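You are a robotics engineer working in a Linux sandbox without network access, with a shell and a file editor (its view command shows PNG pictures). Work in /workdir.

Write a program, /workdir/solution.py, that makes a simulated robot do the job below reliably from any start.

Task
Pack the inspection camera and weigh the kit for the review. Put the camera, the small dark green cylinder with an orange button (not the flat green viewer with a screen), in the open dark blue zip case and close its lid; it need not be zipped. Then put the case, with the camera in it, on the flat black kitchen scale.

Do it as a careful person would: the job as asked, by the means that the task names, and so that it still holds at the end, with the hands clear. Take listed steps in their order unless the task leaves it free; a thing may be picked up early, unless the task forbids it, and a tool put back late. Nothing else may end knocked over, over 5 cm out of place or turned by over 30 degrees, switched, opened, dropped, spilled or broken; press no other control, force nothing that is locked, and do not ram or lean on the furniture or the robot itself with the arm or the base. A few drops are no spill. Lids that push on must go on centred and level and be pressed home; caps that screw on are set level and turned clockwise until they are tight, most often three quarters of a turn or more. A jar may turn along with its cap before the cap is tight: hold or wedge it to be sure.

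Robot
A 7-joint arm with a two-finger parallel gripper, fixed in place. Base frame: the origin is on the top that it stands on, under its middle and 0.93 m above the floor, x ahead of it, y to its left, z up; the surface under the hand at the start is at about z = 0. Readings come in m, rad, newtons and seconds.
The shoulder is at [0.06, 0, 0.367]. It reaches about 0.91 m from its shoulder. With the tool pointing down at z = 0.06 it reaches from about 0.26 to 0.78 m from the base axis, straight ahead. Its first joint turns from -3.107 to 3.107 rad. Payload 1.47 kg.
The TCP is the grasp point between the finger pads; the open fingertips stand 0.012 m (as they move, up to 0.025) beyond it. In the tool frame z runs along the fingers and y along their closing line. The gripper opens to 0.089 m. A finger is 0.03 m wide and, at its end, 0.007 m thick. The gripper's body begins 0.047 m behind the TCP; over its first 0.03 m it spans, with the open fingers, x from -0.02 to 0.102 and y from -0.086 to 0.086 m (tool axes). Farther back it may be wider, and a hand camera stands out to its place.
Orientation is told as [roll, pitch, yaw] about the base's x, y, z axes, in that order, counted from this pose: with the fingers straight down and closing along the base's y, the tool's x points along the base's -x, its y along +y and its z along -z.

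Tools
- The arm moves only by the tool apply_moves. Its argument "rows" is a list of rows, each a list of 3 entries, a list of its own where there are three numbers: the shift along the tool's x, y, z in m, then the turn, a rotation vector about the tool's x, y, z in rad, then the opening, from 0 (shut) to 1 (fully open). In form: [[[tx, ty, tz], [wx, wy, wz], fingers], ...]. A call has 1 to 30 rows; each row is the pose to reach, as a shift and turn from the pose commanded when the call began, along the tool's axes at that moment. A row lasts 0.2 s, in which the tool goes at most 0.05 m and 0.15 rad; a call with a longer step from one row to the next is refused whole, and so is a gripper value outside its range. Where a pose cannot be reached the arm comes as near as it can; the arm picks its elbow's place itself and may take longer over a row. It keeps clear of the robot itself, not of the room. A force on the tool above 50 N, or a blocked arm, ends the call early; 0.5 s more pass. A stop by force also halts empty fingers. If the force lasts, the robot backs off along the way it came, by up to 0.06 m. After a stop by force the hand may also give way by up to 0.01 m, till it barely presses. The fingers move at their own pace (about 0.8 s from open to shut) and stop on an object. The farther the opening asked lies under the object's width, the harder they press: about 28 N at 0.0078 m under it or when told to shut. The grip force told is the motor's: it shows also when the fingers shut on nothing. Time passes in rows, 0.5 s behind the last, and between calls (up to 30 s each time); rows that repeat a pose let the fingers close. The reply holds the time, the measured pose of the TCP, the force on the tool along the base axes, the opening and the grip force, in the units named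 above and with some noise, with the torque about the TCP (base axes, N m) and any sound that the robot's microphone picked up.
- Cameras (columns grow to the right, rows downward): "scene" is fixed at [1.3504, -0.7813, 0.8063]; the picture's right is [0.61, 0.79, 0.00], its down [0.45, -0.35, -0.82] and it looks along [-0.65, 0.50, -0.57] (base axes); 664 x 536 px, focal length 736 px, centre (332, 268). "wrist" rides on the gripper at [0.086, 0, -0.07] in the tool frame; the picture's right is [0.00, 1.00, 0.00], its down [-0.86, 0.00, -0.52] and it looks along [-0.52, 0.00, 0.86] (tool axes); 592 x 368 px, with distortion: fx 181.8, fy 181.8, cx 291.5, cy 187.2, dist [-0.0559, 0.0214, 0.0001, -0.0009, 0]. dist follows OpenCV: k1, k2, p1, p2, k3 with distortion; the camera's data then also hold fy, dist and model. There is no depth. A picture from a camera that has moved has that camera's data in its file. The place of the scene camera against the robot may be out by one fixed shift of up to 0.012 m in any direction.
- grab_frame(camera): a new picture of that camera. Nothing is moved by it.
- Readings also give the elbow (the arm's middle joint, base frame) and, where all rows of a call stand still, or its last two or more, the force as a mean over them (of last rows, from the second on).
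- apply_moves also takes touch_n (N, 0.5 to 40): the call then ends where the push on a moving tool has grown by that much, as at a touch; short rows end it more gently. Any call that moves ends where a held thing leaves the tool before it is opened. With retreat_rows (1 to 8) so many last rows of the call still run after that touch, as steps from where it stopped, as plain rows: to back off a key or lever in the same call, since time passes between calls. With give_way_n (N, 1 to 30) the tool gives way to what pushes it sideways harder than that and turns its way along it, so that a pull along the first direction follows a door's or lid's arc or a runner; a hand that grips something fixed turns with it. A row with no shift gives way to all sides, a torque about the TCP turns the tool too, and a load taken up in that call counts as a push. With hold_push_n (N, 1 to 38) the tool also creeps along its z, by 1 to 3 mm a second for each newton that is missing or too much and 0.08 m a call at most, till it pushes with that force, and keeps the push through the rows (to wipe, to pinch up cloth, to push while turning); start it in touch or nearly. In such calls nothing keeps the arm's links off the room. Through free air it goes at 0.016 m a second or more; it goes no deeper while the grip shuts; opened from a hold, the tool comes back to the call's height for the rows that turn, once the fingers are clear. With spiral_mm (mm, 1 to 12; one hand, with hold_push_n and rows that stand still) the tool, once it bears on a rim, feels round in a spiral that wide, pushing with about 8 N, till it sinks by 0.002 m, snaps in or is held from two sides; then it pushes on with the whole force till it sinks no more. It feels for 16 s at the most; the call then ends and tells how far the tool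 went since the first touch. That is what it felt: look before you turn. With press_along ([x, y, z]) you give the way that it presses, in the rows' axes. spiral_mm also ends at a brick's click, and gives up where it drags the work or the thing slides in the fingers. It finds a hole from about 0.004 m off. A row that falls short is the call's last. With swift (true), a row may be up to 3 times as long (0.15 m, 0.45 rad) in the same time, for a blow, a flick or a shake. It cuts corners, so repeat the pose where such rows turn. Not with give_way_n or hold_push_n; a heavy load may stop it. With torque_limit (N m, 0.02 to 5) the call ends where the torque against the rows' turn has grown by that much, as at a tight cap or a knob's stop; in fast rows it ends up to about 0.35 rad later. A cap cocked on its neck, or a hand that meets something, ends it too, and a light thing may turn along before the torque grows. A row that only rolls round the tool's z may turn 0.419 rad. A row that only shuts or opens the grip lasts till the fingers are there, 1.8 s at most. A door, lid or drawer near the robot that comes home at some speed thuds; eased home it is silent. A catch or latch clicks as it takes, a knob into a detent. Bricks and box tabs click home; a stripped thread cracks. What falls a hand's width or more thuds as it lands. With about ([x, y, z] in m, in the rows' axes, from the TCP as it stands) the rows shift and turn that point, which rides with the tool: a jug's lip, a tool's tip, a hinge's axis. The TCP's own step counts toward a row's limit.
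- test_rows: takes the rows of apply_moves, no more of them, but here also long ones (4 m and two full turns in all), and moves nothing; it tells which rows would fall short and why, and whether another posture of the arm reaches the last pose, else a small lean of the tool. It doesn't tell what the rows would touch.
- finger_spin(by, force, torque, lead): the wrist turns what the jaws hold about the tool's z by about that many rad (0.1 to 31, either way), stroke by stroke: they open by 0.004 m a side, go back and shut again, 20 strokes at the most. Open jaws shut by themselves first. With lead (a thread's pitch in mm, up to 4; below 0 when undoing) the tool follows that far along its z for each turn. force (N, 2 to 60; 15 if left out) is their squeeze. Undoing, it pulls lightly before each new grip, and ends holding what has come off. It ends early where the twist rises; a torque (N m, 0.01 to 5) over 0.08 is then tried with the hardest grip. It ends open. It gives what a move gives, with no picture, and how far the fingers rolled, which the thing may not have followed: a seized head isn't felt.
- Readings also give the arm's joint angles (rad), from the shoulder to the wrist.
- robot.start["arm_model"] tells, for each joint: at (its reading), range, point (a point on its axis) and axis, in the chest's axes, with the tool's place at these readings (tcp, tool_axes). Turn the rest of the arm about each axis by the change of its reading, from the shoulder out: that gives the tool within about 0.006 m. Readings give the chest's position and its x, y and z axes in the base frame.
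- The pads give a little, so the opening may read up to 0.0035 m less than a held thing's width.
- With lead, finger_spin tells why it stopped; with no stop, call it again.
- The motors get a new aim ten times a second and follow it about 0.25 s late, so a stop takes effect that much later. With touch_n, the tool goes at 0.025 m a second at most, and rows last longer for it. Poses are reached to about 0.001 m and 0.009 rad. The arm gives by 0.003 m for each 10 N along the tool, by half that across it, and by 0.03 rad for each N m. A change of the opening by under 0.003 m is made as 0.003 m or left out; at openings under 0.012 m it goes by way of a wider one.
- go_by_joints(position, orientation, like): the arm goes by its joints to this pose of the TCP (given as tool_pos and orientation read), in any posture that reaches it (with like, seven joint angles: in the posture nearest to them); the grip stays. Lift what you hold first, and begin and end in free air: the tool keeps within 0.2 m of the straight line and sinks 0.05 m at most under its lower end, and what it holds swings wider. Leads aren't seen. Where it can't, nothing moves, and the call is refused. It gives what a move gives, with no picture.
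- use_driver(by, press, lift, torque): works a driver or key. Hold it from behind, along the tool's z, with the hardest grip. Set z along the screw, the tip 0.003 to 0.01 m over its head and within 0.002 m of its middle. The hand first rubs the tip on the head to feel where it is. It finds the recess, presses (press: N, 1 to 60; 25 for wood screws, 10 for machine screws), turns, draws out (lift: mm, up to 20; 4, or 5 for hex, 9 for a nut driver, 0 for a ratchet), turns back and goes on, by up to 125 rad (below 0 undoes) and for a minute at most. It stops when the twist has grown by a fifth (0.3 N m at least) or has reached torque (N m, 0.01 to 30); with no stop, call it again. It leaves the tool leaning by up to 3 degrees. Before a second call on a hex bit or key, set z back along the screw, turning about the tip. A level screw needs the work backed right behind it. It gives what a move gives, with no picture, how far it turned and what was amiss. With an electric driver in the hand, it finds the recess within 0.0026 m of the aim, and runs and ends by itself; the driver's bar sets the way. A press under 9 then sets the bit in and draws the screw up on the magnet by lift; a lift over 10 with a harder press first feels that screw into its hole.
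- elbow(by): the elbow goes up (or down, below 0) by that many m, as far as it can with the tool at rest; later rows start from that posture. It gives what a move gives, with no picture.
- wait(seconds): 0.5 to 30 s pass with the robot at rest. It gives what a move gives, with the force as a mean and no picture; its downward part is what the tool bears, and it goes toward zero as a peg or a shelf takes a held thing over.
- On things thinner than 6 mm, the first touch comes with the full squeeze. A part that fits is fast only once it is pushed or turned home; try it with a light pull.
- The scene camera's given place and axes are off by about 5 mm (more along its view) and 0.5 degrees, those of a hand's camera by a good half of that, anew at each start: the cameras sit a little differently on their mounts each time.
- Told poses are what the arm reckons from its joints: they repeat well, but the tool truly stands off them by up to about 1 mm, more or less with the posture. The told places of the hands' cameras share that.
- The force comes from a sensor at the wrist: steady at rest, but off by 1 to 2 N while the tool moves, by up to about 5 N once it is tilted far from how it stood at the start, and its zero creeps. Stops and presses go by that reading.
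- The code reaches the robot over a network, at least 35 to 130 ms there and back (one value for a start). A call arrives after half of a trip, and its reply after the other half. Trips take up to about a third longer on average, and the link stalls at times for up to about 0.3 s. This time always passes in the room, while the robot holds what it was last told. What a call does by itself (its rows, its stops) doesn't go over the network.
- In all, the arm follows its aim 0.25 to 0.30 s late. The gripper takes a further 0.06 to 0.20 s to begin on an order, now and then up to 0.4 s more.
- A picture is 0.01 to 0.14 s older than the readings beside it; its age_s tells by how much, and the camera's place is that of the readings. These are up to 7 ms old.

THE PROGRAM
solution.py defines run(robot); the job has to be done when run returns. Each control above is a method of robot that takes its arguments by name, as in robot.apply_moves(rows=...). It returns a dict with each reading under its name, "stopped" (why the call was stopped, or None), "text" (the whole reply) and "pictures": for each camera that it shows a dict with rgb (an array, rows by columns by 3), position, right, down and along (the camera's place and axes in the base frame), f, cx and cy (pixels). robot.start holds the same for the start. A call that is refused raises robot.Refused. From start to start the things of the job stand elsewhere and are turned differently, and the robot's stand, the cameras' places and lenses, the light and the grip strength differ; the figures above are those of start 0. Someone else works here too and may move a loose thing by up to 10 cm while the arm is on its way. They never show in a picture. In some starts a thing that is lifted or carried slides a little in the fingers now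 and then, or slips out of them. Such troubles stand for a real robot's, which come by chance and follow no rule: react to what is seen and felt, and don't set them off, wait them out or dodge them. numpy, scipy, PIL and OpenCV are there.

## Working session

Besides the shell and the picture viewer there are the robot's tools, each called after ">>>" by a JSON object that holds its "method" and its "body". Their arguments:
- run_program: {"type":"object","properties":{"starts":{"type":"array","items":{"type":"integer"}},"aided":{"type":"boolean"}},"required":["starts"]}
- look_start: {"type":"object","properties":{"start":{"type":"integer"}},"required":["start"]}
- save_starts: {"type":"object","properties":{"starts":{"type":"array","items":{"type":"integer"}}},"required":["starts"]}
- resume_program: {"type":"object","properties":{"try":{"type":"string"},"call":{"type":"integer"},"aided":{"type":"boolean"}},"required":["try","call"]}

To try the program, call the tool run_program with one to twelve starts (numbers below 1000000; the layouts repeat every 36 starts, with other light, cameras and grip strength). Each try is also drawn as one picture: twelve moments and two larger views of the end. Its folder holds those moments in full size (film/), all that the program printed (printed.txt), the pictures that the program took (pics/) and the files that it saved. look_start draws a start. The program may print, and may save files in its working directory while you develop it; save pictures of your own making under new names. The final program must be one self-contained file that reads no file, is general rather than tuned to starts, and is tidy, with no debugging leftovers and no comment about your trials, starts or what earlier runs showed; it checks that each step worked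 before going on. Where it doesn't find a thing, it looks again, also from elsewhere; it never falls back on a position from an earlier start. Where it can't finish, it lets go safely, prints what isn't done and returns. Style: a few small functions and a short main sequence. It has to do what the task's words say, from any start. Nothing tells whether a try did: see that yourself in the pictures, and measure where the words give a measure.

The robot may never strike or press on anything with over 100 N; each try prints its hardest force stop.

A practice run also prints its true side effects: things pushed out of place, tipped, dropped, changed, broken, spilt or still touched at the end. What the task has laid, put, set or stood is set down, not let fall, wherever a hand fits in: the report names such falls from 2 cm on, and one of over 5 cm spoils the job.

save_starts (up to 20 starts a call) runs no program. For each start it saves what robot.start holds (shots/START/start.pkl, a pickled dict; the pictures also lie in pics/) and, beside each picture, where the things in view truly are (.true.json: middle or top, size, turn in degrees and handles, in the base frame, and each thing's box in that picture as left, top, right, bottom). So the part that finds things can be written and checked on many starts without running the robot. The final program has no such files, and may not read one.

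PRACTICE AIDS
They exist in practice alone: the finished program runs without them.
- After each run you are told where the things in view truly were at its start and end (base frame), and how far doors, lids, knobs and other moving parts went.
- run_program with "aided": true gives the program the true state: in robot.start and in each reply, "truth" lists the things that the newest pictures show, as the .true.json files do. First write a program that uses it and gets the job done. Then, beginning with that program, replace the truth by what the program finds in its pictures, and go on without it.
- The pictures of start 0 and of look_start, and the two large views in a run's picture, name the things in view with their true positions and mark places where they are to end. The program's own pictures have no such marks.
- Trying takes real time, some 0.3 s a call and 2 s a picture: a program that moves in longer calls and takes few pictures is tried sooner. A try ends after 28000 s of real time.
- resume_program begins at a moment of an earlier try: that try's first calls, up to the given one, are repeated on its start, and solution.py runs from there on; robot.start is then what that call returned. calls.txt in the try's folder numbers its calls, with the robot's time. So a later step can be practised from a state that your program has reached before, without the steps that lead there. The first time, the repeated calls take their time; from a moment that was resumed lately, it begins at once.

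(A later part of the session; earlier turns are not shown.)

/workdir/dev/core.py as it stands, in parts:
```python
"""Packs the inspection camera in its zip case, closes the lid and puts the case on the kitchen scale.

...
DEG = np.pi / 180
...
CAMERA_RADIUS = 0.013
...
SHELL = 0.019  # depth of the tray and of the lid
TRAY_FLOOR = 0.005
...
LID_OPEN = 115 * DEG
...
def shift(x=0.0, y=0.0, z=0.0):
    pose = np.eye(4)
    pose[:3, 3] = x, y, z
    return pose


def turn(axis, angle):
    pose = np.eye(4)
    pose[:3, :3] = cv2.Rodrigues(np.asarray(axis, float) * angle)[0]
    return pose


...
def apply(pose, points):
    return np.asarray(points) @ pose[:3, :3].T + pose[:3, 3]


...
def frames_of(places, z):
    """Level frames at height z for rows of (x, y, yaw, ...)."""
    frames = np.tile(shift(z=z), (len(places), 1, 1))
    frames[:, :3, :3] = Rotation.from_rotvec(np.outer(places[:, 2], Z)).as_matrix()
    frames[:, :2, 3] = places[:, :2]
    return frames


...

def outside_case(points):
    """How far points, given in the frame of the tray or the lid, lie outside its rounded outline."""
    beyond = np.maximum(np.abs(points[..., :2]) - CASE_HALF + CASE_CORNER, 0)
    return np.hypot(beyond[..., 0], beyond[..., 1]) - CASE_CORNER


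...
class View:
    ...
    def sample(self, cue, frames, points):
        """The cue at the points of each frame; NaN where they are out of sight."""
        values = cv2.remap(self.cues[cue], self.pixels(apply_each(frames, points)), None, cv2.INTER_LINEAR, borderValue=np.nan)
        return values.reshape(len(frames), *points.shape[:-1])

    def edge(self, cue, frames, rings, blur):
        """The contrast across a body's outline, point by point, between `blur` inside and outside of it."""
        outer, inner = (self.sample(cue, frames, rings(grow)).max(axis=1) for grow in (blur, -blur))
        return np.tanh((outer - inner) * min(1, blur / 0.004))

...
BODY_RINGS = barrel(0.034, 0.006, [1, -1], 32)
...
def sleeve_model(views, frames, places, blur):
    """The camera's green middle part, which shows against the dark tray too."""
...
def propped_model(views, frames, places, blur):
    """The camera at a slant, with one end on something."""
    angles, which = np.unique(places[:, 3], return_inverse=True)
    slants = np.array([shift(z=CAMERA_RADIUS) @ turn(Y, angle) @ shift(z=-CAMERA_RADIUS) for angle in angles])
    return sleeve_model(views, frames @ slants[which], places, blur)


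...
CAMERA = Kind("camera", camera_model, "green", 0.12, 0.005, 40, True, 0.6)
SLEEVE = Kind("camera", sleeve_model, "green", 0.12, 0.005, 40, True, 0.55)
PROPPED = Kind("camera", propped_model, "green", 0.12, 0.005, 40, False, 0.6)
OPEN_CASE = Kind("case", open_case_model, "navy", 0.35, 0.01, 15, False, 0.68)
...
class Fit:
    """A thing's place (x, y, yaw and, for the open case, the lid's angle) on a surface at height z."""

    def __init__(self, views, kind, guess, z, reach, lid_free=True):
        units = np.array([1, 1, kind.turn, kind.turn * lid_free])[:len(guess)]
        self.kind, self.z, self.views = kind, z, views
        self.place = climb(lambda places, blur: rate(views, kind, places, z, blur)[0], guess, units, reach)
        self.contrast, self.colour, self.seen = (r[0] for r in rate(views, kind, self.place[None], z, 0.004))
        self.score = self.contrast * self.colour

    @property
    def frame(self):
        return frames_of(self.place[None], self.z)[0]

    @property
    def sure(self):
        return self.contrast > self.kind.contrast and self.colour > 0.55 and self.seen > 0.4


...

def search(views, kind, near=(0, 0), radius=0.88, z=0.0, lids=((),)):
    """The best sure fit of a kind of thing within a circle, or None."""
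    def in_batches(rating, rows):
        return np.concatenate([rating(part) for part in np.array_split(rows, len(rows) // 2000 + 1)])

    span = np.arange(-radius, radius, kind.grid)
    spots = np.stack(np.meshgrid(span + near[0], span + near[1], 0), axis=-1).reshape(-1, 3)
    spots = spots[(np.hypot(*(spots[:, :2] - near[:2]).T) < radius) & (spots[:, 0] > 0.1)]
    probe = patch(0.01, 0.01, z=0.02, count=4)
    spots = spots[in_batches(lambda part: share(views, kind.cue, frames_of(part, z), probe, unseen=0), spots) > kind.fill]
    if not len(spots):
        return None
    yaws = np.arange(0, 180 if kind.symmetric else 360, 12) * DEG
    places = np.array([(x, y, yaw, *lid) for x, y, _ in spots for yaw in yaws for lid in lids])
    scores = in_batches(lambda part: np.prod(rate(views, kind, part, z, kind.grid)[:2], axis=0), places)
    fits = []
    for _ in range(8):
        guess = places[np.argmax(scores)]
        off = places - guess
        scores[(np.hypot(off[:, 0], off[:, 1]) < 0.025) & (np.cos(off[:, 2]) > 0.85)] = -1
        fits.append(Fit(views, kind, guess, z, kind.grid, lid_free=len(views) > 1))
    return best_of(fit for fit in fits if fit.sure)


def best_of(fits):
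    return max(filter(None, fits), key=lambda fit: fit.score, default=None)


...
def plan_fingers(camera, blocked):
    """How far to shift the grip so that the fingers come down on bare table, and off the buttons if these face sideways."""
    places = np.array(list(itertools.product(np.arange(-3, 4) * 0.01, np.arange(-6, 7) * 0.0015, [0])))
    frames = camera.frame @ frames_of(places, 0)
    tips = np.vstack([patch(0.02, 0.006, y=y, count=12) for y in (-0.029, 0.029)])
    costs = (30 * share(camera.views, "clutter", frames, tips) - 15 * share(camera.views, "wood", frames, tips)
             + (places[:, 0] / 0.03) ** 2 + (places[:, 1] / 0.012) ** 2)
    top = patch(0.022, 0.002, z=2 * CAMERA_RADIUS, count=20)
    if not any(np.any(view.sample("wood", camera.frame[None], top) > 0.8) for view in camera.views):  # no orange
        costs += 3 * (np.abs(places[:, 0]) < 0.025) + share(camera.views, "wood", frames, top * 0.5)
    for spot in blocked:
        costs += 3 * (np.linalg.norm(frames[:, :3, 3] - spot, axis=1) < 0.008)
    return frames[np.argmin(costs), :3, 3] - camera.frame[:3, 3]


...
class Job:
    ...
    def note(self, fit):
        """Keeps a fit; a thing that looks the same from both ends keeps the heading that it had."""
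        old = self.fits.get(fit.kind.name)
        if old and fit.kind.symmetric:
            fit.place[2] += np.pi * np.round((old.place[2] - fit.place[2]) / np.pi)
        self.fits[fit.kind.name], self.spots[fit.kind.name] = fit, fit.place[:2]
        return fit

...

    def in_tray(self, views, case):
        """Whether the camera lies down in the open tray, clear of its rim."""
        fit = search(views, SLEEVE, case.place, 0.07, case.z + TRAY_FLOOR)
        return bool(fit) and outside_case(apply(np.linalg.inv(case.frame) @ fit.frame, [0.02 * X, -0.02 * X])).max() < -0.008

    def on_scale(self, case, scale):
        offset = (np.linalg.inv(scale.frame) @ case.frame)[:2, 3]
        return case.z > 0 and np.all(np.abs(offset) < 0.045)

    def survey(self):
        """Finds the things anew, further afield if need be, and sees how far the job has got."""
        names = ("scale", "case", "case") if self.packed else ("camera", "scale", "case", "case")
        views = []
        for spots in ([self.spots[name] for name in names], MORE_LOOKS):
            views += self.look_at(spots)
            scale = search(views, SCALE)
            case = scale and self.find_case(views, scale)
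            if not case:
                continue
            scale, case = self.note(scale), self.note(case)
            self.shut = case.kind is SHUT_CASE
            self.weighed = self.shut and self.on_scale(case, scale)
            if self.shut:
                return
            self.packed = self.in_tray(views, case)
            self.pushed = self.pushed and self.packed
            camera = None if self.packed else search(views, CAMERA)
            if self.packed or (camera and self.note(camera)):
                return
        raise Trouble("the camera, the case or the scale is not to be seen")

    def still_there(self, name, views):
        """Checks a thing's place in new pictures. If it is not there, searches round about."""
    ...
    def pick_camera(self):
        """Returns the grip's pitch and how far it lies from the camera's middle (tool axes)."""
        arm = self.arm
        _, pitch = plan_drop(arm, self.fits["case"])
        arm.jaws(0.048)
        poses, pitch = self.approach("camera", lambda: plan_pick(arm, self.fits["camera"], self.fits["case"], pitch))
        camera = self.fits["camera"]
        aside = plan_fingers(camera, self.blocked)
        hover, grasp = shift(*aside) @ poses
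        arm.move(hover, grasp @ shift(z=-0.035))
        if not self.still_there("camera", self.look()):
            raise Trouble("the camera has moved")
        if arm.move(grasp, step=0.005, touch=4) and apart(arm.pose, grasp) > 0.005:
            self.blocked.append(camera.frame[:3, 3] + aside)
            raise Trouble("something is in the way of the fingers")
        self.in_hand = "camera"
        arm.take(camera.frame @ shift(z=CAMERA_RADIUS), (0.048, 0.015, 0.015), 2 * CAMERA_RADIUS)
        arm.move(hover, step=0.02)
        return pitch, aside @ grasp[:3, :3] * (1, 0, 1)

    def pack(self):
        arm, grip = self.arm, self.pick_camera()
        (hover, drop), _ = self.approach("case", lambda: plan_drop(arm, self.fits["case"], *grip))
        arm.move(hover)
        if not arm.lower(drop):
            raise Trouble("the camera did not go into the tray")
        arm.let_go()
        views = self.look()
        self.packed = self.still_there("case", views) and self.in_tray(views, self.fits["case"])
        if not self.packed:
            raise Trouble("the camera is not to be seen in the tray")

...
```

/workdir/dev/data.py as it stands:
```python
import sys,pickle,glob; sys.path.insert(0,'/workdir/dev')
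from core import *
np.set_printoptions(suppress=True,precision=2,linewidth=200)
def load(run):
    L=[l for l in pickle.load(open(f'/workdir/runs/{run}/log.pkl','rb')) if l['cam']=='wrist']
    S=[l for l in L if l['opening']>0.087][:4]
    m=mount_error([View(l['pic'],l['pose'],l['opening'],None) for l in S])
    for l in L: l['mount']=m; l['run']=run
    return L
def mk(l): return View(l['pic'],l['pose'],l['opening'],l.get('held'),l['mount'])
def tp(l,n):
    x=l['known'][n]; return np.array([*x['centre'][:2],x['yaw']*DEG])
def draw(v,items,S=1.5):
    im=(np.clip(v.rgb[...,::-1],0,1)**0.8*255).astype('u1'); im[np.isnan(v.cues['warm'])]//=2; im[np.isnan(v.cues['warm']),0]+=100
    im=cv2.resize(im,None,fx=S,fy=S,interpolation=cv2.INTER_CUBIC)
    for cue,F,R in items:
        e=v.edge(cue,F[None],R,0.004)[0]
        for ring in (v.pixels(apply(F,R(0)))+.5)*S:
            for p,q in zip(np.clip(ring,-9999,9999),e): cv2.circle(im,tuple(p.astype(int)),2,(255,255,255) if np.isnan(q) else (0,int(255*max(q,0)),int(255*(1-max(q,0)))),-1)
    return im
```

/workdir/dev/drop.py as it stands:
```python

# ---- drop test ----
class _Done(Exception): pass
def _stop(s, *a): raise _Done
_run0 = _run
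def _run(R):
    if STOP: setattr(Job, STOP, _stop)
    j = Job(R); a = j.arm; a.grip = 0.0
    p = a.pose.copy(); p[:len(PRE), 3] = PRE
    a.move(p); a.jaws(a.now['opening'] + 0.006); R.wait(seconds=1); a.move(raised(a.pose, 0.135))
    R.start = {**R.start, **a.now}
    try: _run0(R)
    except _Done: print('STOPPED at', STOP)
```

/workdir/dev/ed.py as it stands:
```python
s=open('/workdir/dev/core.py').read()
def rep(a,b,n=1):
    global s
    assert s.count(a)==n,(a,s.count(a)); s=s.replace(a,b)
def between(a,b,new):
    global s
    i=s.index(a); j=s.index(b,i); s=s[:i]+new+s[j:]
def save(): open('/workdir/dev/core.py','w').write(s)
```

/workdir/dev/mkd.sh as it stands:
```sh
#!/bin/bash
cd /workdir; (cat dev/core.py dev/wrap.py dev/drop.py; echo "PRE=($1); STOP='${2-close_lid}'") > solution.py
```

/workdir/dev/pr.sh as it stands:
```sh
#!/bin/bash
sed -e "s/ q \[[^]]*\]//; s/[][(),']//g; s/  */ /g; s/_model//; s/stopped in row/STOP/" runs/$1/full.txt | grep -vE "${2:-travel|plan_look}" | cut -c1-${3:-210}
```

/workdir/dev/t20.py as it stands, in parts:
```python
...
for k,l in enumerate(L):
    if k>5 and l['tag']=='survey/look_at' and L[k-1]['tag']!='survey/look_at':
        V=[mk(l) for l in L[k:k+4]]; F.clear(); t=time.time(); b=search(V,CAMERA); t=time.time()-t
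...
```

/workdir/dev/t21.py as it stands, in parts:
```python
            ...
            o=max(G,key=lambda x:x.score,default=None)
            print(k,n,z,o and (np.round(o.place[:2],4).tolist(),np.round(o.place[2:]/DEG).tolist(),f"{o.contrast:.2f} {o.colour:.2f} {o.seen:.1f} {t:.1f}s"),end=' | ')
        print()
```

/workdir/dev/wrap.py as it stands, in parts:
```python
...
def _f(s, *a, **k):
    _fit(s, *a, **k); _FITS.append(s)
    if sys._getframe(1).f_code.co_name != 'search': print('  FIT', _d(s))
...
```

View /tmp/a.png

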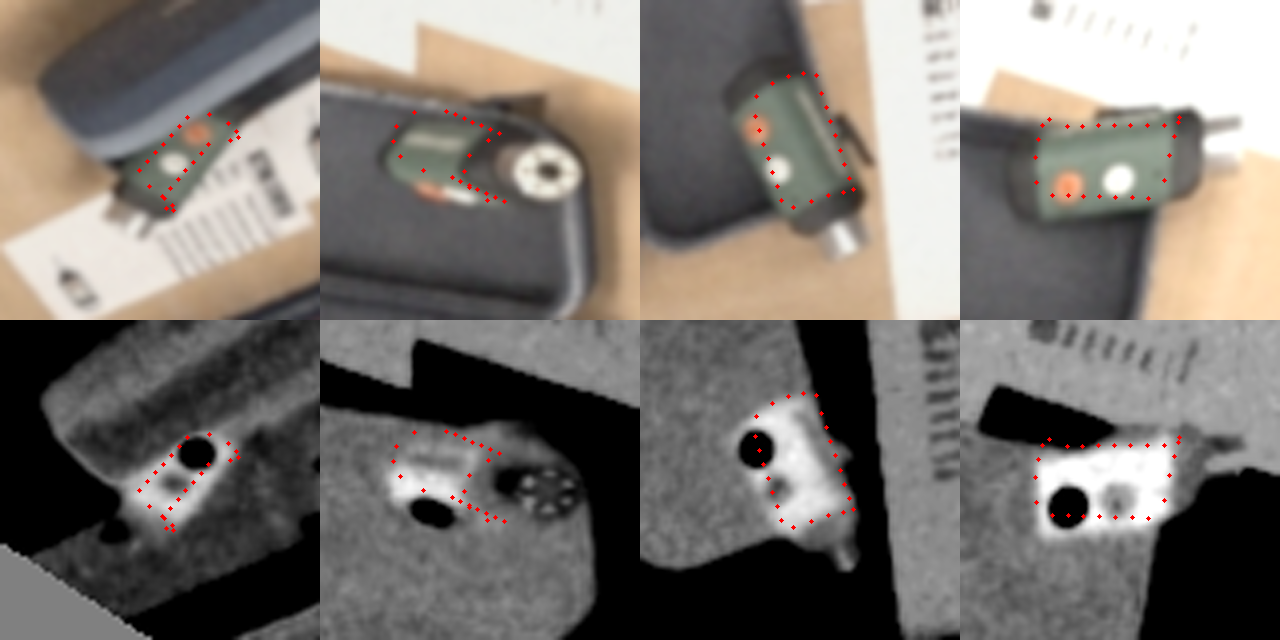

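```bash
cd /workdir/dev; cat > t23.py <<'E'
from data import *
import core,os,sys
F=[]; _f=Fit.__init__
def f(s,*a,**k): _f(s,*a,**k); F.append(s)
Fit.__init__=f
new=core.facing
def both(views, frames, places, blur):
    edges, colour = sleeve_model(views, frames, places, blur)
    return edges + [view.edge("warm", new(view,frames), BODY_RINGS, min(blur, 0.005)) for view in views], colour
K2=CAMERA._replace(model=both)
runs=[os.path.basename(r) for p in sys.argv[1:] for r in sorted(glob.glob(f'../runs/{p}*'))]
for r in runs:
    L=load(r)
    for k,l in enumerate(L):
        if l['tag']=='survey/look_at' and (k==0 or L[k-1]['tag']!='survey/look_at') and len(L)>k+3 and L[k+3]['tag']=='survey/look_at':
            c=[x for m in L[k:k+4] for x in m['truth'] if x['name']=='inspection camera']
            if not c or c[0]['centre'][2]>0.016 or c[0]['centre']!=c[-1]['centre']: continue
            h=np.array(c[0]['handles'][0][:2]); V=[mk(m) for m in L[k:k+4]]; out=[]
            for fa,K in ((lambda v,f:f,CAMERA),(new,CAMERA),(new,K2)):
                core.facing=fa; F.clear(); search(V,K)
                t=max([x for x in F if np.hypot(*(x.place[:2]-h))<0.03],key=lambda x:x.score,default=None)
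                o=max([x for x in F if np.hypot(*(x.place[:2]-h))>0.03 and x.seen>0.4 and x.colour>0.55],key=lambda x:x.contrast,default=None)
                out.append((f"{np.hypot(*(t.place[:2]-h))*1000:.0f}mm {t.contrast:.2f}" if t else 'none')+'/'+(f"{o.contrast:.2f}" if o else '-   '))
            print(r[4:],k,' | '.join(out),flush=True)
E
(python3 t23.py 016 017 > /tmp/o1 &  python3 t23.py 020 014_start82 009_start72 018 010_start8> /tmp/o2; wait); cat /tmp/o1 /tmp/o2
```

```text
start117 0 2mm 0.86/0.57 | 2mm 0.86/0.57 | 2mm 0.85/0.69
start86 0 1mm 0.87/0.52 | 1mm 0.88/0.58 | 1mm 0.87/0.58
start87 0 2mm 0.84/0.56 | 2mm 0.85/0.59 | 2mm 0.85/0.59
start88 0 4mm 0.81/0.56 | 4mm 0.81/0.59 | 4mm 0.84/0.59
start89 0 2mm 0.87/0.54 | 2mm 0.87/0.57 | 2mm 0.86/0.58
start89 7 none/0.59 | none/0.61 | none/0.67
start90 0 2mm 0.87/0.74 | 2mm 0.88/0.72 | 2mm 0.87/0.72
start91 0 2mm 0.90/0.66 | 2mm 0.90/0.67 | 2mm 0.90/0.68
start91 6 1mm 0.87/0.56 | 1mm 0.87/0.57 | 1mm 0.87/0.56
start91 12 1mm 0.89/0.51 | 1mm 0.89/0.49 | 1mm 0.89/0.48
start91 18 0mm 0.90/0.57 | 0mm 0.90/0.57 | 0mm 0.90/0.58
start91 24 0mm 0.90/0.57 | 0mm 0.90/0.57 | 0mm 0.90/0.57
start91 30 0mm 0.90/0.56 | 0mm 0.91/0.56 | 1mm 0.91/0.56
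start91 36 1mm 0.91/0.57 | 0mm 0.91/0.57 | 0mm 0.91/0.57
start91 42 1mm 0.91/0.57 | 1mm 0.91/0.57 | 0mm 0.91/0.57
start91 48 0mm 0.90/0.57 | 0mm 0.90/0.57 | 0mm 0.90/0.57
start91 54 0mm 0.91/0.56 | 0mm 0.91/0.57 | 0mm 0.91/0.57
start91 60 1mm 0.91/0.56 | 1mm 0.91/0.57 | 1mm 0.91/0.66
start91 66 0mm 0.90/0.56 | 0mm 0.91/0.56 | 0mm 0.90/0.57
start92 0 2mm 0.91/0.57 | 2mm 0.91/0.57 | 2mm 0.90/0.58
start93 0 1mm 0.90/0.56 | 1mm 0.90/0.56 | 1mm 0.90/0.57
start94 0 2mm 0.86/-    | 2mm 0.86/0.72 | 2mm 0.87/0.70
start95 0 2mm 0.88/0.66 | 0mm 0.88/0.67 | 0mm 0.87/0.58
start96 0 2mm 0.90/0.58 | 2mm 0.90/0.58 | 2mm 0.91/0.59
start97 0 2mm 0.90/0.57 | 2mm 0.88/0.58 | 2mm 0.90/0.60
start97 6 0mm 0.88/0.58 | 0mm 0.89/0.59 | 1mm 0.89/0.58
start98 0 2mm 0.90/0.51 | 2mm 0.90/0.55 | 2mm 0.91/0.57
start100 0 3mm 0.88/0.55 | 2mm 0.88/0.59 | 2mm 0.87/0.60
start101 0 3mm 0.87/0.56 | 3mm 0.87/0.57 | 3mm 0.86/0.59
start102 0 1mm 0.91/0.66 | 1mm 0.91/0.66 | 1mm 0.91/0.66
start102 6 1mm 0.91/0.57 | 2mm 0.92/0.57 | 1mm 0.91/0.56
start103 0 2mm 0.91/0.57 | 1mm 0.91/0.57 | 2mm 0.91/0.58
start103 6 1mm 0.89/0.56 | 1mm 0.90/0.59 | 1mm 0.90/0.65
start103 12 none/0.56 | none/0.56 | none/0.54
start104 0 1mm 0.89/0.57 | 2mm 0.90/0.57 | 2mm 0.90/0.58
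start105 0 1mm 0.92/0.58 | 1mm 0.92/0.60 | 1mm 0.92/0.61
start106 0 1mm 0.86/0.63 | 7mm 0.83/0.62 | 1mm 0.82/0.63
start107 0 3mm 0.85/0.54 | 3mm 0.86/0.59 | 3mm 0.85/0.60
start107 6 1mm 0.89/0.57 | 2mm 0.88/0.61 | 2mm 0.87/0.65
start99 0 4mm 0.78/0.52 | 3mm 0.81/0.52 | 2mm 0.84/0.59
start99 6 1mm 0.86/0.56 | 1mm 0.88/0.56 | 1mm 0.87/0.58
start82 0 1mm 0.86/-    | 1mm 0.86/0.70 | 2mm 0.86/-   
start82 6 1mm 0.89/0.57 | 1mm 0.89/0.57 | 1mm 0.89/0.59
start82 12 2mm 0.94/0.59 | 2mm 0.94/0.60 | 2mm 0.95/0.64
start82 20 3mm 0.35/0.38 | 3mm 0.36/0.31 | 3mm 0.35/0.58
start72 0 3mm 0.87/0.55 | 2mm 0.88/0.58 | 2mm 0.87/0.60
start72 5 2mm 0.81/0.56 | 2mm 0.82/0.57 | 2mm 0.84/0.63
start91 0 6mm 0.62/0.52 | 1mm 0.75/0.51 | 1mm 0.76/0.52
start80 0 13mm 0.86/0.62 | 13mm 0.87/0.59 | 13mm 0.88/0.62
start81 0 3mm 0.86/0.56 | 3mm 0.84/0.57 | 3mm 0.85/0.59
start81 11 none/0.55 | none/0.60 | none/0.69
start82 0 2mm 0.87/0.43 | 2mm 0.88/0.57 | 1mm 0.86/0.65
start82 13 none/0.55 | none/0.56 | none/0.61
start83 0 1mm 0.86/0.56 | 1mm 0.88/0.58 | 1mm 0.87/0.59
start83 6 1mm 0.84/0.51 | 1mm 0.84/0.56 | 1mm 0.84/0.55
start84 0 3mm 0.85/0.55 | 3mm 0.87/0.59 | 3mm 0.85/0.60
start85 0 2mm 0.85/0.66 | 2mm 0.85/0.65 | 2mm 0.82/0.65
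```

```bash
cd /workdir/dev; python3 - <<'E'
from ed import *
rep('''def outside_case(points):''','''def slant(angle=0.0):
    return shift(z=CAMERA_RADIUS) @ turn(Y, angle) @ shift(z=-CAMERA_RADIUS)


def outside_case(points):''')
rep('''    """The camera at a slant, with one end on something."""
    angles, which = np.unique(places[:, 3], return_inverse=True)
    slants = np.array([shift(z=CAMERA_RADIUS) @ turn(Y, angle) @ shift(z=-CAMERA_RADIUS) for angle in angles])
    return sleeve_model(views, frames @ slants[which], places, blur)
''','''    """The camera at a slant, with one end on the tray's rim."""
    angles, which = np.unique(places[:, 3], return_inverse=True)
    return sleeve_model(views, frames @ np.array([slant(angle) for angle in angles])[which], places, blur)
''')
rep('40, False, 0.6)','40, False, 0.55)')
rep('''(x, y, yaw and, for the open case, the lid's angle)''','''(x, y, yaw and, if it has one, its lid's angle or its slant)''')
rep('lid_free','angle_free',4)
rep('lids=((),)','angles=((),)')
rep('(x, y, yaw, *lid) for x, y, _ in spots for yaw in yaws for lid in lids','(x, y, yaw, *angle) for x, y, _ in spots for yaw in yaws for angle in angles')
rep('lids=[','angles=[',2)
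rep('''    frames = camera.frame @ frames_of(places, 0)
''','''    lying = camera.frame @ slant(*camera.place[3:])
    frames = lying @ frames_of(places, 0)
''')
rep('view.sample("wood", camera.frame[None], top)','view.sample("wood", lying[None], top)')
rep('return frames[np.argmin(costs), :3, 3] - camera.frame[:3, 3]','return frames[np.argmin(costs), :3, 3] - lying[:3, 3]')
between('    def in_tray(','    def on_scale(','''    def in_tray(self, views, case):
        """The camera, if it seems to lie down in the open tray, clear of its rim."""
        fit = search(views, SLEEVE, case.place, 0.07, case.z + TRAY_FLOOR)
        ends = fit and apply(np.linalg.inv(case.frame) @ fit.frame, [0.02 * X, -0.02 * X])
        return fit if fit and outside_case(ends).max() < -0.008 else None

    def find_camera(self, views, case):
        """The camera: in the tray, on the table or fallen onto the tray's rim."""
        on_rim = [search(views, PROPPED, case.place, 0.1, z, [(20 * DEG,)]) for z in (0.016, 0.021)]
        return best_of([self.in_tray(views, case) or search(views, CAMERA), *on_rim])

''')
rep('''            self.packed = self.in_tray(views, case)
            self.pushed = self.pushed and self.packed
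            camera = None if self.packed else search(views, CAMERA)
            if self.packed or (camera and self.note(camera)):
                return
''','''            camera = self.find_camera(views, case)
            self.packed = bool(camera) and self.note(camera).kind is SLEEVE
            self.pushed = self.pushed and self.packed
            if camera:
                return
''')
rep('''self.still_there("case", views) and self.in_tray(views, self.fits["case"])''','''self.still_there("case", views) and bool(self.in_tray(views, self.fits["case"]))''')
rep('''        return pitch, aside @ grasp[:3, :3] * (1, 0, 1)''','''        droop = 0.034 * abs(slant(*camera.place[3:])[2, 0])
        return pitch, (aside + droop * Z) @ grasp[:3, :3] * (1, 0, 1)''')
save()
E
cat > t24.py <<'E'
from data import *
import core,os,sys
d=lambda f: f and f"{f.kind.model.__name__[:4]} z{f.z} {f.score:.2f}"
for r,k in (('016_start89',7),('020_start103',12),('010_start81',11),('010_start82',13),('014_start82',20),('021_start96',0),('021_start96',9),('021_start96',18),('020_start103',0),('017_start96',0)):
    L=load(r); n=4 if L[k+3]['tag']=='survey/look_at' else 3
    V=[mk(m) for m in L[k:k+n]]; case=search(V,OPEN_CASE,angles=[(LID_OPEN,)])
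    if not case: print(r,'no case'); continue
    J=Job.__new__(Job)
    print(r,k,L[k]['known']['inspection camera']['centre'],d(J.in_tray(V,case)),d(search(V,CAMERA)),[d(search(V, PROPPED, case.place, 0.1, z, [(20 * DEG,)])) for z in (0.016, 0.021)])
E
python3 t24.py
```

```text
016_start89 7 [0.666, -0.113, 0.016] slee z0.005 0.80 came z0.0 0.59 ['prop z0.016 0.77', 'prop z0.021 0.69']
020_start103 12 [0.724, -0.059, 0.016] slee z0.005 0.77 None ['prop z0.016 0.68', 'prop z0.021 0.58']
010_start81 no case
010_start82 no case
014_start82 20 [0.692, -0.06, 0.016] slee z0.005 0.79 None ['prop z0.016 0.73', 'prop z0.021 0.72']
021_start96 0 [0.718, -0.091, 0.029] None None ['prop z0.016 0.59', 'prop z0.021 0.60']
021_start96 9 [0.718, -0.091, 0.029] None came z0.0 0.62 ['prop z0.016 0.63', 'prop z0.021 0.62']
021_start96 18 [0.718, -0.091, 0.029] None came z0.0 0.51 ['prop z0.016 0.63', 'prop z0.021 0.60']
020_start103 0 [0.36, 0.093, 0.013] None came z0.0 0.91 [None, None]
017_start96 0 [0.36, 0.093, 0.013] None came z0.0 0.90 [None, None]
```

```bash
cd /workdir/dev; python3 - <<'E'
from ed import *
between('        on_rim = [','    def on_scale(','''        lying = self.in_tray(views, case) or search(views, CAMERA)
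        if lying and lying.score > 0.7:
            return lying
        return best_of([lying, search(views, PROPPED, case.place, 0.1, SHELL - 0.003, [(20 * DEG,)])])

''')
save()
E
cd ..; bash dev/mkd.sh 0.65,-0.055
```

```text
(no output)
```

>>> {"method": "resume_program", "body": {"try": "017_start96", "call": 29, "aided": true}}

```text
start 96: the program ran to its end; ended at 120 s after 41 calls; force stops 0; side effects: none; picture: runs/022_start96/film.png
truly, at the start (base frame, m): inspection camera middle [0.36, 0.093, 0.013], turned -37.0 degrees; zip case middle [0.734, -0.033, 0.01], turned -40.0 degrees; zip case lid middle [0.678, 0.014, 0.052], turned to 115.0 degrees (shut 0.0, open 178.0); kitchen scale middle [0.649, -0.365, 0.009], turned -1.0 degrees; cradle lead middle [0.448, -0.11, 0.003]; cradle plug middle [0.438, -0.183, 0.011], turned 135.0 degrees; charging cradle middle [0.544, -0.141, 0.014], turned -45.0 degrees; lid pocket cord middle [0.652, -0.024, 0.054]; lid pocket cord middle [0.66, -0.014, 0.054]; viewer power button middle [0.3, -0.006, 0.019], slid to -0.0 (shut 0.0, open 0.002); power bank middle [0.492, -0.237, 0.011], turned 135.0 degrees; lid pocket cord middle [0.668, -0.004, 0.054]; viewer still button middle [0.279, -0.026, 0.019], slid to -0.0 (shut 0.0, open 0.002); camera light button middle [0.36, 0.093, 0.026], slid to -0.0 (shut 0.0, open 0.002); lid pocket cord middle [0.678, 0.008, 0.054]; camera power button middle [0.346, 0.104, 0.026], slid to -0.0 (shut 0.0, open 0.002)
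truly, at the end (base frame, m): inspection camera middle [0.734, -0.039, 0.016], turned 137.0 degrees; zip case middle [0.734, -0.032, 0.01], turned -39.0 degrees; zip case lid middle [0.676, 0.016, 0.05], turned to 119.0 degrees (shut 0.0, open 178.0); kitchen scale middle [0.649, -0.365, 0.009], turned -1.0 degrees; lid pocket cord middle [0.65, -0.022, 0.052]; lid pocket cord middle [0.658, -0.012, 0.052]; camera light button middle [0.727, -0.033, 0.025], slid to -0.0 (shut 0.0, open 0.002); lid pocket cord middle [0.666, -0.002, 0.052]; case zip middle [0.737, -0.105, 0.018], slid to 0.0 (shut 0.104, open 0.0); lid pocket cord middle [0.676, 0.01, 0.052]; camera power button middle [0.739, -0.021, 0.025], slid to -0.0 (shut 0.0, open 0.002); user guide leaflet middle [0.767, -0.167, 0.001], its own corners [[0.681, -0.177, 0.0], [0.691, -0.188, 0.001], [0.795, -0.094, 0.0], [0.785, -0.083, 0.0]], 57% lying open; specification leaflet middle [0.857, -0.06, 0.001], its own corners [[0.772, -0.066, 0.0], [0.781, -0.077, 0.001], [0.889, 0.012, 0.001], [0.879, 0.024, 0.001]], 57% lying open; charging cradle middle [0.544, -0.141, 0.014], turned -45.0 degrees; wrist cord middle [0.59, 0.052, 0.002]; warranty card middle [0.854, -0.002, 0.0], turned -28.0 degrees
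truly, parts that move: zip case lid turns from 0 (shut) to 178 (open) degrees: 115 at the start, 115 to 119 on the way, 119 at the end; viewer power button slides from 0 (shut) to 2 (open) mm: -0 at the start, -0 to -0 on the way, -0 at the end; viewer still button slides from 0 (shut) to 2 (open) mm: -0 at the start, -0 to -0 on the way, -0 at the end; camera light button slides from 0 (shut) to 2 (open) mm: -0 at the start, -0 to -0 on the way, -0 at the end; camera power button slides from 0 (shut) to 2 (open) mm: -0 at the start, -0 to -0 on the way, -0 at the end; case zip slides from 104 (shut) to 0 (open) mm: 0 at the start, 0 to 0 on the way, 0 at the end; stick first section slides from 0 (shut) to 218 (open) mm: 0 at the start, 0 to 0 on the way, 0 at the end; stick second section slides from 0 (shut) to 218 (open) mm: 0 at the start, 0 to 0 on the way, 0 at the end
STOPPED at close_lid
```

```bash
cd /workdir; bash dev/pr.sh 022_start96 'travel|plan_look|PIC' | tail -22; bash dev/mkd.sh 0.64,-0.01
```

```text
91.3 pack/pick_camera/jaws 0.648 0.1256 0.1904 0. 0.53 2.1 F 0.3 0.8 1.0 open 0.0476 
 PLAN plan_pick cost 0.15 best 0.15 tilt 20 20
 FIT propped 0.7251 -0.0883 51.2 18.6 z0.016 c=0.80 col=1.00 seen=1.00
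 NOTE propped 0.7251 -0.0883 51.2 18.6 z0.016 c=0.80 col=1.00 seen=1.00
99.9 pack/pick_camera/move 0.691 -0.1217 0.0888 0. 0.35 -2.24 F -0.6 0.0 -0.3 open 0.0476 
 FIT propped 0.7248 -0.0881 51.2 18.6 z0.016 c=0.76 col=1.00 seen=1.00
 NOTE propped 0.7248 -0.0881 51.2 18.6 z0.016 c=0.76 col=1.00 seen=1.00
102.2 pack/pick_camera/move 0.6983 -0.111 0.0554 0. 0.35 -2.25 F -0.2 -0.3 -0.4 open 0.0476 
103.9 pack/pick_camera/take/jaws 0.6985 -0.1108 0.0553 0. 0.35 -2.25 F -0.5 0.0 -0.1 open 0.028 
105.6 pack/pick_camera/move 0.6816 -0.1339 0.1314 -0. 0.35 -2.25 F -0.4 0.1 -0.7 open 0.028 
 PLAN plan_drop cost 0.00 best 0.00 tilt 20 20
 FIT open_case 0.7358 -0.0308 321.1 118.1 z0.0 c=0.90 col=0.85 seen=0.40
110.2 pack/move 0.6975 -0.0825 0.1292 0. 0.35 -2.26 F -0.4 0.1 -0.4 open 0.028 
115.8 pack/lower/move 0.7153 -0.0604 0.0476 -0. 0.35 -2.26 F -0.4 0.5 -0.4 open 0.0276 STOP 23: TOUCH; the commanded pose now lies on the rows lin 
116.9 pack/let_go/jaws 0.7145 -0.0606 0.0475 -0.01 0.34 -2.26 F -0.3 -0.1 -0.2 open 0.0412 
118.5 pack/let_go/move 0.7059 -0.0721 0.0846 -0.01 0.34 -2.26 F -0.3 0.0 -0.6 open 0.0412 
119.5 pack/let_go/move 0.6997 -0.0799 0.1134 -0. 0.35 -2.26 F -0.2 0.1 -0.2 open 0.0412 
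 FIT open_case 0.7353 -0.0318 320.2 118.1 z0.0 c=0.91 col=0.76 seen=0.56
 NOTE open_case 0.7353 -0.0318 320.2 118.1 z0.0 c=0.91 col=0.76 seen=0.56
 SEARCH sleeve sleeve 0.7403 -0.0388 44.9 z0.005 c=0.70 col=1.00 seen=1.00 | next sleeve 0.7918 -0.0721 81.3 z0.005 c=0.45 col=0.65 seen=1.00 0.1s
STOPPED at close_lid
mount 0.6 -1.4 3.4
```

>>> {"method": "resume_program", "body": {"try": "017_start96", "call": 29, "aided": true}}

```text
start 96: the program ran to its end; ended at 120 s after 42 calls; force stops 0; side effects: none; picture: runs/023_start96/film.png
truly, at the start (base frame, m): inspection camera middle [0.36, 0.093, 0.013], turned -37.0 degrees; zip case middle [0.734, -0.033, 0.01], turned -40.0 degrees; zip case lid middle [0.678, 0.014, 0.052], turned to 115.0 degrees (shut 0.0, open 178.0); kitchen scale middle [0.649, -0.365, 0.009], turned -1.0 degrees; cradle lead middle [0.448, -0.11, 0.003]; cradle plug middle [0.438, -0.183, 0.011], turned 135.0 degrees; charging cradle middle [0.544, -0.141, 0.014], turned -45.0 degrees; lid pocket cord middle [0.652, -0.024, 0.054]; lid pocket cord middle [0.66, -0.014, 0.054]; viewer power button middle [0.3, -0.006, 0.019], slid to -0.0 (shut 0.0, open 0.002); power bank middle [0.492, -0.237, 0.011], turned 135.0 degrees; lid pocket cord middle [0.668, -0.004, 0.054]; viewer still button middle [0.279, -0.026, 0.019], slid to -0.0 (shut 0.0, open 0.002); camera light button middle [0.36, 0.093, 0.026], slid to -0.0 (shut 0.0, open 0.002); lid pocket cord middle [0.678, 0.008, 0.054]; camera power button middle [0.346, 0.104, 0.026], slid to -0.0 (shut 0.0, open 0.002)
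truly, at the end (base frame, m): inspection camera middle [0.735, -0.038, 0.016], turned 139.0 degrees; zip case middle [0.735, -0.033, 0.01], turned -40.0 degrees; zip case lid middle [0.678, 0.015, 0.051], turned to 116.9 degrees (shut 0.0, open 178.0); kitchen scale middle [0.649, -0.365, 0.009], turned -1.0 degrees; lid pocket cord middle [0.669, -0.003, 0.053]; lid pocket cord middle [0.679, 0.009, 0.053]; lid pocket cord middle [0.66, -0.013, 0.053]; lid pocket cord middle [0.652, -0.023, 0.053]; case zip middle [0.737, -0.106, 0.018], slid to 0.0 (shut 0.104, open 0.0); specification leaflet middle [0.857, -0.06, 0.001], its own corners [[0.772, -0.066, 0.0], [0.781, -0.077, 0.001], [0.889, 0.012, 0.001], [0.879, 0.024, 0.001]], 57% lying open; user guide leaflet middle [0.767, -0.167, 0.001], its own corners [[0.681, -0.177, 0.0], [0.691, -0.188, 0.001], [0.795, -0.094, 0.001], [0.785, -0.083, 0.0]], 57% lying open; warranty card middle [0.854, -0.002, 0.0], turned -28.0 degrees; wrist cord middle [0.591, 0.053, 0.002]; charging cradle middle [0.544, -0.141, 0.014], turned -45.0 degrees; camera box middle [0.878, -0.24, 0.047], turned -136.0 degrees; camera box inner flap middle [0.79, -0.291, 0.047], turned to 93.0 degrees (shut 0.0, open 150.0)
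truly, parts that move: zip case lid turns from 0 (shut) to 178 (open) degrees: 115 at the start, 115 to 116.9 on the way, 116.9 at the end; viewer power button slides from 0 (shut) to 2 (open) mm: -0 at the start, -0 to -0 on the way, -0 at the end; viewer still button slides from 0 (shut) to 2 (open) mm: -0 at the start, -0 to -0 on the way, -0 at the end; camera light button slides from 0 (shut) to 2 (open) mm: -0 at the start, -0 to -0 on the way, -0 at the end; camera power button slides from 0 (shut) to 2 (open) mm: -0 at the start, -0 to -0 on the way, -0 at the end; case zip slides from 104 (shut) to 0 (open) mm: 0 at the start, 0 to 0 on the way, 0 at the end; microphone mute switch slides from 0 (shut) to 10 (open) mm: 0 at the start, 0 to 0 on the way, 0 at the end; stick first section slides from 0 (shut) to 218 (open) mm: 0 at the start, 0 to 0 on the way, 0 at the end
STOPPED at close_lid
```

```bash
cd /workdir; bash dev/pr.sh 023_start96 'travel|plan_look' | sed -n '6,6p;10,30p'; bash dev/mkd.sh 0.615,0.0
```

```text
 PIC 0 survey/look_at camera 0.575 0.051 0.016 -46.0 p case 0.734 -0.032 0.01 -40.0 se lid 0.677 0.015 0.052 116.3 scale 0.649 -0.365 0.009 -1.0
 SEARCH scale scale 0.6491 -0.3644 359.3 z0.0 c=0.94 col=0.91 seen=2.23 | next 2.0s
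 SEARCH open_case open_case 0.7345 -0.0328 320.4 115.8 z0.0 c=0.97 col=0.83 seen=2.42 | next open_case 0.7284 0.0109 56.3 112.3 z0.0 c=0.52 col=0.71 seen=2.65 5.2s
 NOTE scale 0.6491 -0.3644 359.3 z0.0 c=0.94 col=0.91 seen=2.23
 NOTE open_case 0.7345 -0.0328 320.4 115.8 z0.0 c=0.97 col=0.83 seen=2.42
 SEARCH sleeve None | next sleeve 0.7841 -0.0844 58.6 z0.005 c=0.24 col=0.59 seen=4.00 0.2s
 SEARCH camera camera 0.5759 0.0578 43.2 z0.0 c=0.71 col=1.00 seen=3.93 | next camera 0.3042 0.0111 134.7 z0.0 c=0.58 col=0.95 seen=1.00 1.7s
 NOTE camera 0.5759 0.0578 43.2 z0.0 c=0.71 col=1.00 seen=3.93
 PLAN plan_drop cost 3.17 best 3.17 tilt 20 20
89.6 pack/pick_camera/jaws 0.595 0.0716 0.1908 -0. 0.53 2.62 F -0.1 0.6 1.0 open 0.0476 
 PLAN plan_pick cost -0.16 best -0.16 tilt 20 20
 PIC 4 pack/pick_camera/approach camera 0.575 0.051 0.016 -46.0 p case 0.734 -0.032 0.01 -40.0 se lid 0.677 0.015 0.052 116.3 scale 0.649 -0.365 0.009 -1.0
 FIT camera 0.5789 0.0558 44.9 z0.0 c=0.85 col=1.00 seen=1.00
 NOTE camera 0.5789 0.0558 44.9 z0.0 c=0.85 col=1.00 seen=1.00
95.1 pack/pick_camera/move 0.5707 0.0476 0.0641 0. 0.35 0.78 F 0.3 0.2 0.5 open 0.0476 
 PIC 5 pack/pick_camera camera 0.575 0.051 0.016 -46.0 p case 0.734 -0.032 0.01 -40.0 se lid 0.677 0.015 0.052 116.3 scale 0.649 -0.365 0.009 -1.0
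 FIT camera 0.5794 0.0571 43.2 z0.0 c=0.76 col=1.00 seen=1.00
 NOTE camera 0.5794 0.0571 43.2 z0.0 c=0.76 col=1.00 seen=1.00
97.4 pack/pick_camera/move 0.5627 0.0395 0.0302 0. 0.35 0.78 F 0.3 0.3 0.4 open 0.0476 
98.6 pack/pick_camera/take/jaws 0.5626 0.0394 0.0298 0. 0.35 0.78 F 0.4 0.2 0.6 open 0.0272 
100.2 pack/pick_camera/move 0.5806 0.0581 0.1057 -0. 0.35 0.78 F 0.1 0.2 0.0 open 0.0272 
 PLAN plan_drop cost 4.64 best 4.64 tilt 20 20
```

>>> {"method": "resume_program", "body": {"try": "017_start96", "call": 29, "aided": true}}

```text
start 96: the program ran to its end; ended at 896 s after 446 calls; force stops 0; side effects: none; picture: runs/024_start96/film.png
truly, at the start (base frame, m): inspection camera middle [0.36, 0.093, 0.013], turned -37.0 degrees; zip case middle [0.734, -0.033, 0.01], turned -40.0 degrees; zip case lid middle [0.678, 0.014, 0.052], turned to 115.0 degrees (shut 0.0, open 178.0); kitchen scale middle [0.649, -0.365, 0.009], turned -1.0 degrees; cradle lead middle [0.448, -0.11, 0.003]; cradle plug middle [0.438, -0.183, 0.011], turned 135.0 degrees; charging cradle middle [0.544, -0.141, 0.014], turned -45.0 degrees; lid pocket cord middle [0.652, -0.024, 0.054]; lid pocket cord middle [0.66, -0.014, 0.054]; viewer power button middle [0.3, -0.006, 0.019], slid to -0.0 (shut 0.0, open 0.002); power bank middle [0.492, -0.237, 0.011], turned 135.0 degrees; lid pocket cord middle [0.668, -0.004, 0.054]; viewer still button middle [0.279, -0.026, 0.019], slid to -0.0 (shut 0.0, open 0.002); camera light button middle [0.36, 0.093, 0.026], slid to -0.0 (shut 0.0, open 0.002); lid pocket cord middle [0.678, 0.008, 0.054]; camera power button middle [0.346, 0.104, 0.026], slid to -0.0 (shut 0.0, open 0.002)
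truly, at the end (base frame, m): inspection camera middle [0.613, 0.0, 0.013], turned 157.0 degrees; zip case middle [0.735, -0.036, 0.01], turned -35.0 degrees; zip case lid middle [0.663, 0.014, 0.023], turned to 157.9 degrees (shut 0.0, open 178.0); kitchen scale middle [0.649, -0.365, 0.009], turned -1.0 degrees; clear packing tray middle [0.262, 0.351, 0.007], turned -28.0 degrees; long carton middle [0.251, 0.416, 0.015], turned 151.0 degrees; hook tip middle [0.226, 0.205, 0.03], turned -76.0 degrees; magnet tip middle [0.184, 0.226, 0.027], turned -72.0 degrees; mirror tip middle [0.163, 0.269, 0.022], turned -67.0 degrees; stick tip section middle [0.53, 0.251, 0.01], slid to 0.0 (shut 0.0, open 0.218); telescopic stick middle [0.553, 0.216, 0.01], turned 147.0 degrees; steel parts dish middle [0.138, 0.117, 0.014], turned -45.0 degrees; long carton flap middle [0.091, 0.504, 0.034], turned to 104.9 degrees (shut 0.0, open 150.0); camera viewer middle [0.255, 0.021, 0.009], turned -50.0 degrees; viewer power button middle [0.3, -0.006, 0.019], slid to -0.0 (shut 0.0, open 0.002)
truly, parts that move: zip case lid turns from 0 (shut) to 178 (open) degrees: 115 at the start, 115 to 157.9 on the way, 157.9 at the end; viewer power button slides from 0 (shut) to 2 (open) mm: -0 at the start, -0 to -0 on the way, -0 at the end; viewer still button slides from 0 (shut) to 2 (open) mm: -0 at the start, -0 to -0 on the way, -0 at the end; camera light button slides from 0 (shut) to 2 (open) mm: -0 at the start, -0 to -0 on the way, -0 at the end; camera power button slides from 0 (shut) to 2 (open) mm: -0 at the start, -0 to -0 on the way, -0 at the end; case zip slides from 104 (shut) to 0 (open) mm: 0 at the start, 0 to 0 on the way, -0 at the end; stick first section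 slides from 0 (shut) to 218 (open) mm: 0 at the start, 0 to 0 on the way, 0 at the end; microphone mute switch slides from 0 (shut) to 10 (open) mm: 0 at the start, 0 to 0 on the way, 0 at the end
Trouble: the camera is no longer where it was.
Trouble: the place is out of reach.
Trouble: the camera, the case or the scale is not to be seen.
Trouble: the camera, the case or the scale is not to be seen.
Trouble: the camera, the case or the scale is not to be seen.
Trouble: the camera, the case or the scale is not to be seen.
Trouble: the camera, the case or the scale is not to be seen.
Trouble: the camera is no longer where it was.
Trouble: the camera, the case or the scale is not to be seen.
Trouble: the camera, the case or the scale is not to be seen.
Trouble: the camera, the case or the scale is not to be seen.
Trouble: the camera, the case or the scale is not to be seen.
Not done: the camera is not in the case; the lid is not shut; the case is not on the scale
```

```bash
cd /workdir; bash dev/pr.sh 024_start96 'plan_look' 200| sed -n '1,6p;20,62p' | grep -v "survey/look_at/travel"
```

```text
56.7 _run_module_as_main/_run_code/move 0.6134 0.0004 0.1348 0.01 0.35 -2.26 F -0.4 -0.3 -0.7 open 0.026 
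58.2 _run_module_as_main/_run_code/jaws 0.6136 0.0009 0.1352 0. 0.35 -2.26 F -0.4 -0.2 -0.6 open 0.032 
59.7 _run_module_as_main/_run_code 0.6136 0.0009 0.1352 0. 0.35 -2.26 F -0.3 -0.2 -0.7 open 0.032 
60.5 _run_module_as_main/_run_code/move 0.6136 0.0009 0.1352 0. 0.35 -2.26 F -0.4 -0.2 -0.5 open 0.032 
61.9 survey/look_at/jaws 0.6136 0.0009 0.1351 0. 0.35 -2.26 F -0.4 -0.2 -0.5 open 0.0888 
 PIC 3 survey/look_at camera 0.613 0.0 0.013 -130.0 p case 0.734 -0.033 0.01 -40.0 se lid 0.678 0.014 0.052 115.0 scale 0.649 -0.365 0.009 -1.0
 SEARCH scale scale 0.6496 -0.3646 -0.9 z0.0 c=0.94 col=0.91 seen=2.25 | next scale 0.6978 -0.0053 233.7 z0.0 c=0.65 col=0.58 seen=4.00 1.8s
 SEARCH open_case open_case 0.7352 -0.0337 320. 115.1 z0.0 c=0.97 col=0.82 seen=2.43 | next open_case 0.7325 0.0153 45.4 114.1 z0.0 c=0.49 col=0.70 seen=2.54 4.7s
 NOTE scale 0.6496 -0.3646 -0.9 z0.0 c=0.94 col=0.91 seen=2.25
 NOTE open_case 0.7352 -0.0337 320. 115.1 z0.0 c=0.97 col=0.82 seen=2.43
 SEARCH sleeve None | next sleeve 0.7839 -0.0834 59.3 z0.005 c=0.25 col=0.63 seen=4.00 0.2s
 SEARCH camera camera 0.6156 0.0042 50.9 z0.0 c=0.69 col=1.00 seen=4.00 | next camera 0.3053 0.0111 135.4 z0.0 c=0.59 col=1.00 seen=1.00 1.4s
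 SEARCH propped None | next propped 0.8342 0.0031 259.5 26.1 z0.016 c=0.38 col=0.64 seen=3.38 0.7s
 NOTE camera 0.6156 0.0042 50.9 z0.0 c=0.69 col=1.00 seen=4.00
 PLAN plan_drop cost 3.20 best 3.20 tilt 20 20
89.4 pack/pick_camera/jaws 0.5938 0.0724 0.1902 -0. 0.53 2.61 F 0.0 0.4 1.2 open 0.0476 
 PLAN plan_pick cost 60.89 best 60.89 tilt 20 20
90.4 pack/pick_camera/approach/travel/move 0.5936 0.0721 0.1995 -0. 0.53 2.61 F -0.3 0.4 0.7 open 0.0476 
92.2 pack/pick_camera/approach/travel 0.6191 0.0294 0.2004 0. 0.35 0.88 F 0.1 0.2 0.4 open 0.0476 
93.4 pack/pick_camera/approach/travel/move 0.6371 0.0315 0.1063 0. 0.36 0.9 F -0.3 1.8 2.7 open 0.0488 
 PIC 4 pack/pick_camera/approach camera 0.613 0.0 0.013 -130.0 p case 0.736 -0.034 0.01 -41.0 se lid 0.677 0.018 0.046 126.5 scale 0.649 -0.365 0.009 -1.0
 FIT camera 0.6156 0.0042 50.9 z0.0 c=0.74 col=1.00 seen=1.00
 NOTE camera 0.6156 0.0042 50.9 z0.0 c=0.74 col=1.00 seen=1.00
94.7 pack/pick_camera/move 0.601 0.0 0.0625 -0. 0.34 0.88 F 0.6 0.4 1.3 open 0.048 
 PIC 5 pack/pick_camera camera 0.613 0.0 0.013 143.0 p case 0.735 -0.036 0.01 -35.0 se lid 0.663 0.014 0.023 156.9 scale 0.649 -0.365 0.009 -1.0
 FIT camera 0.6176 0.0052 49.7 z0.0 c=0.58 col=0.41 seen=0.71
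 SEARCH camera None | next camera 0.6123 -0.0167 135.9 z0.0 c=0.53 col=0.60 seen=0.71 0.1s
Trouble: the camera is no longer where it was.
96.0 recover/back_off/let_go/jaws 0.6008 0.0 0.0622 -0. 0.34 0.88 F 0.0 0.0 0.7 open 0.062 
97.4 recover/back_off/let_go/move 0.6092 0.01 0.0996 -0. 0.34 0.88 F 0.0 0.2 0.3 open 0.062 
98.4 recover/back_off/let_go/move 0.6165 0.0189 0.128 -0. 0.34 0.88 F 0.2 0.2 0.2 open 0.062 
99.5 survey/look_at/jaws 0.6164 0.0188 0.1279 -0. 0.34 0.88 F 0.2 0.4 0.0 open 0.0888 
 PIC 6 survey/look_at camera 0.613 0.0 0.013 157.0 p case 0.735 -0.036 0.01 -35.0 se lid 0.663 0.014 0.023 157.9 scale 0.649 -0.365 0.009 -1.0
 PIC 7 survey/look_at camera 0.613 0.0 0.013 157.0 p case 0.735 -0.036 0.01 -35.0 se lid 0.663 0.014 0.023 157.9 scale 0.649 -0.365 0.009 -1.0
 PIC 8 survey/look_at camera 0.613 0.0 0.013 157.0 p case 0.735 -0.036 0.01 -35.0 se lid 0.663 0.014 0.023 157.9 scale 0.649 -0.365 0.009 -1.0
```

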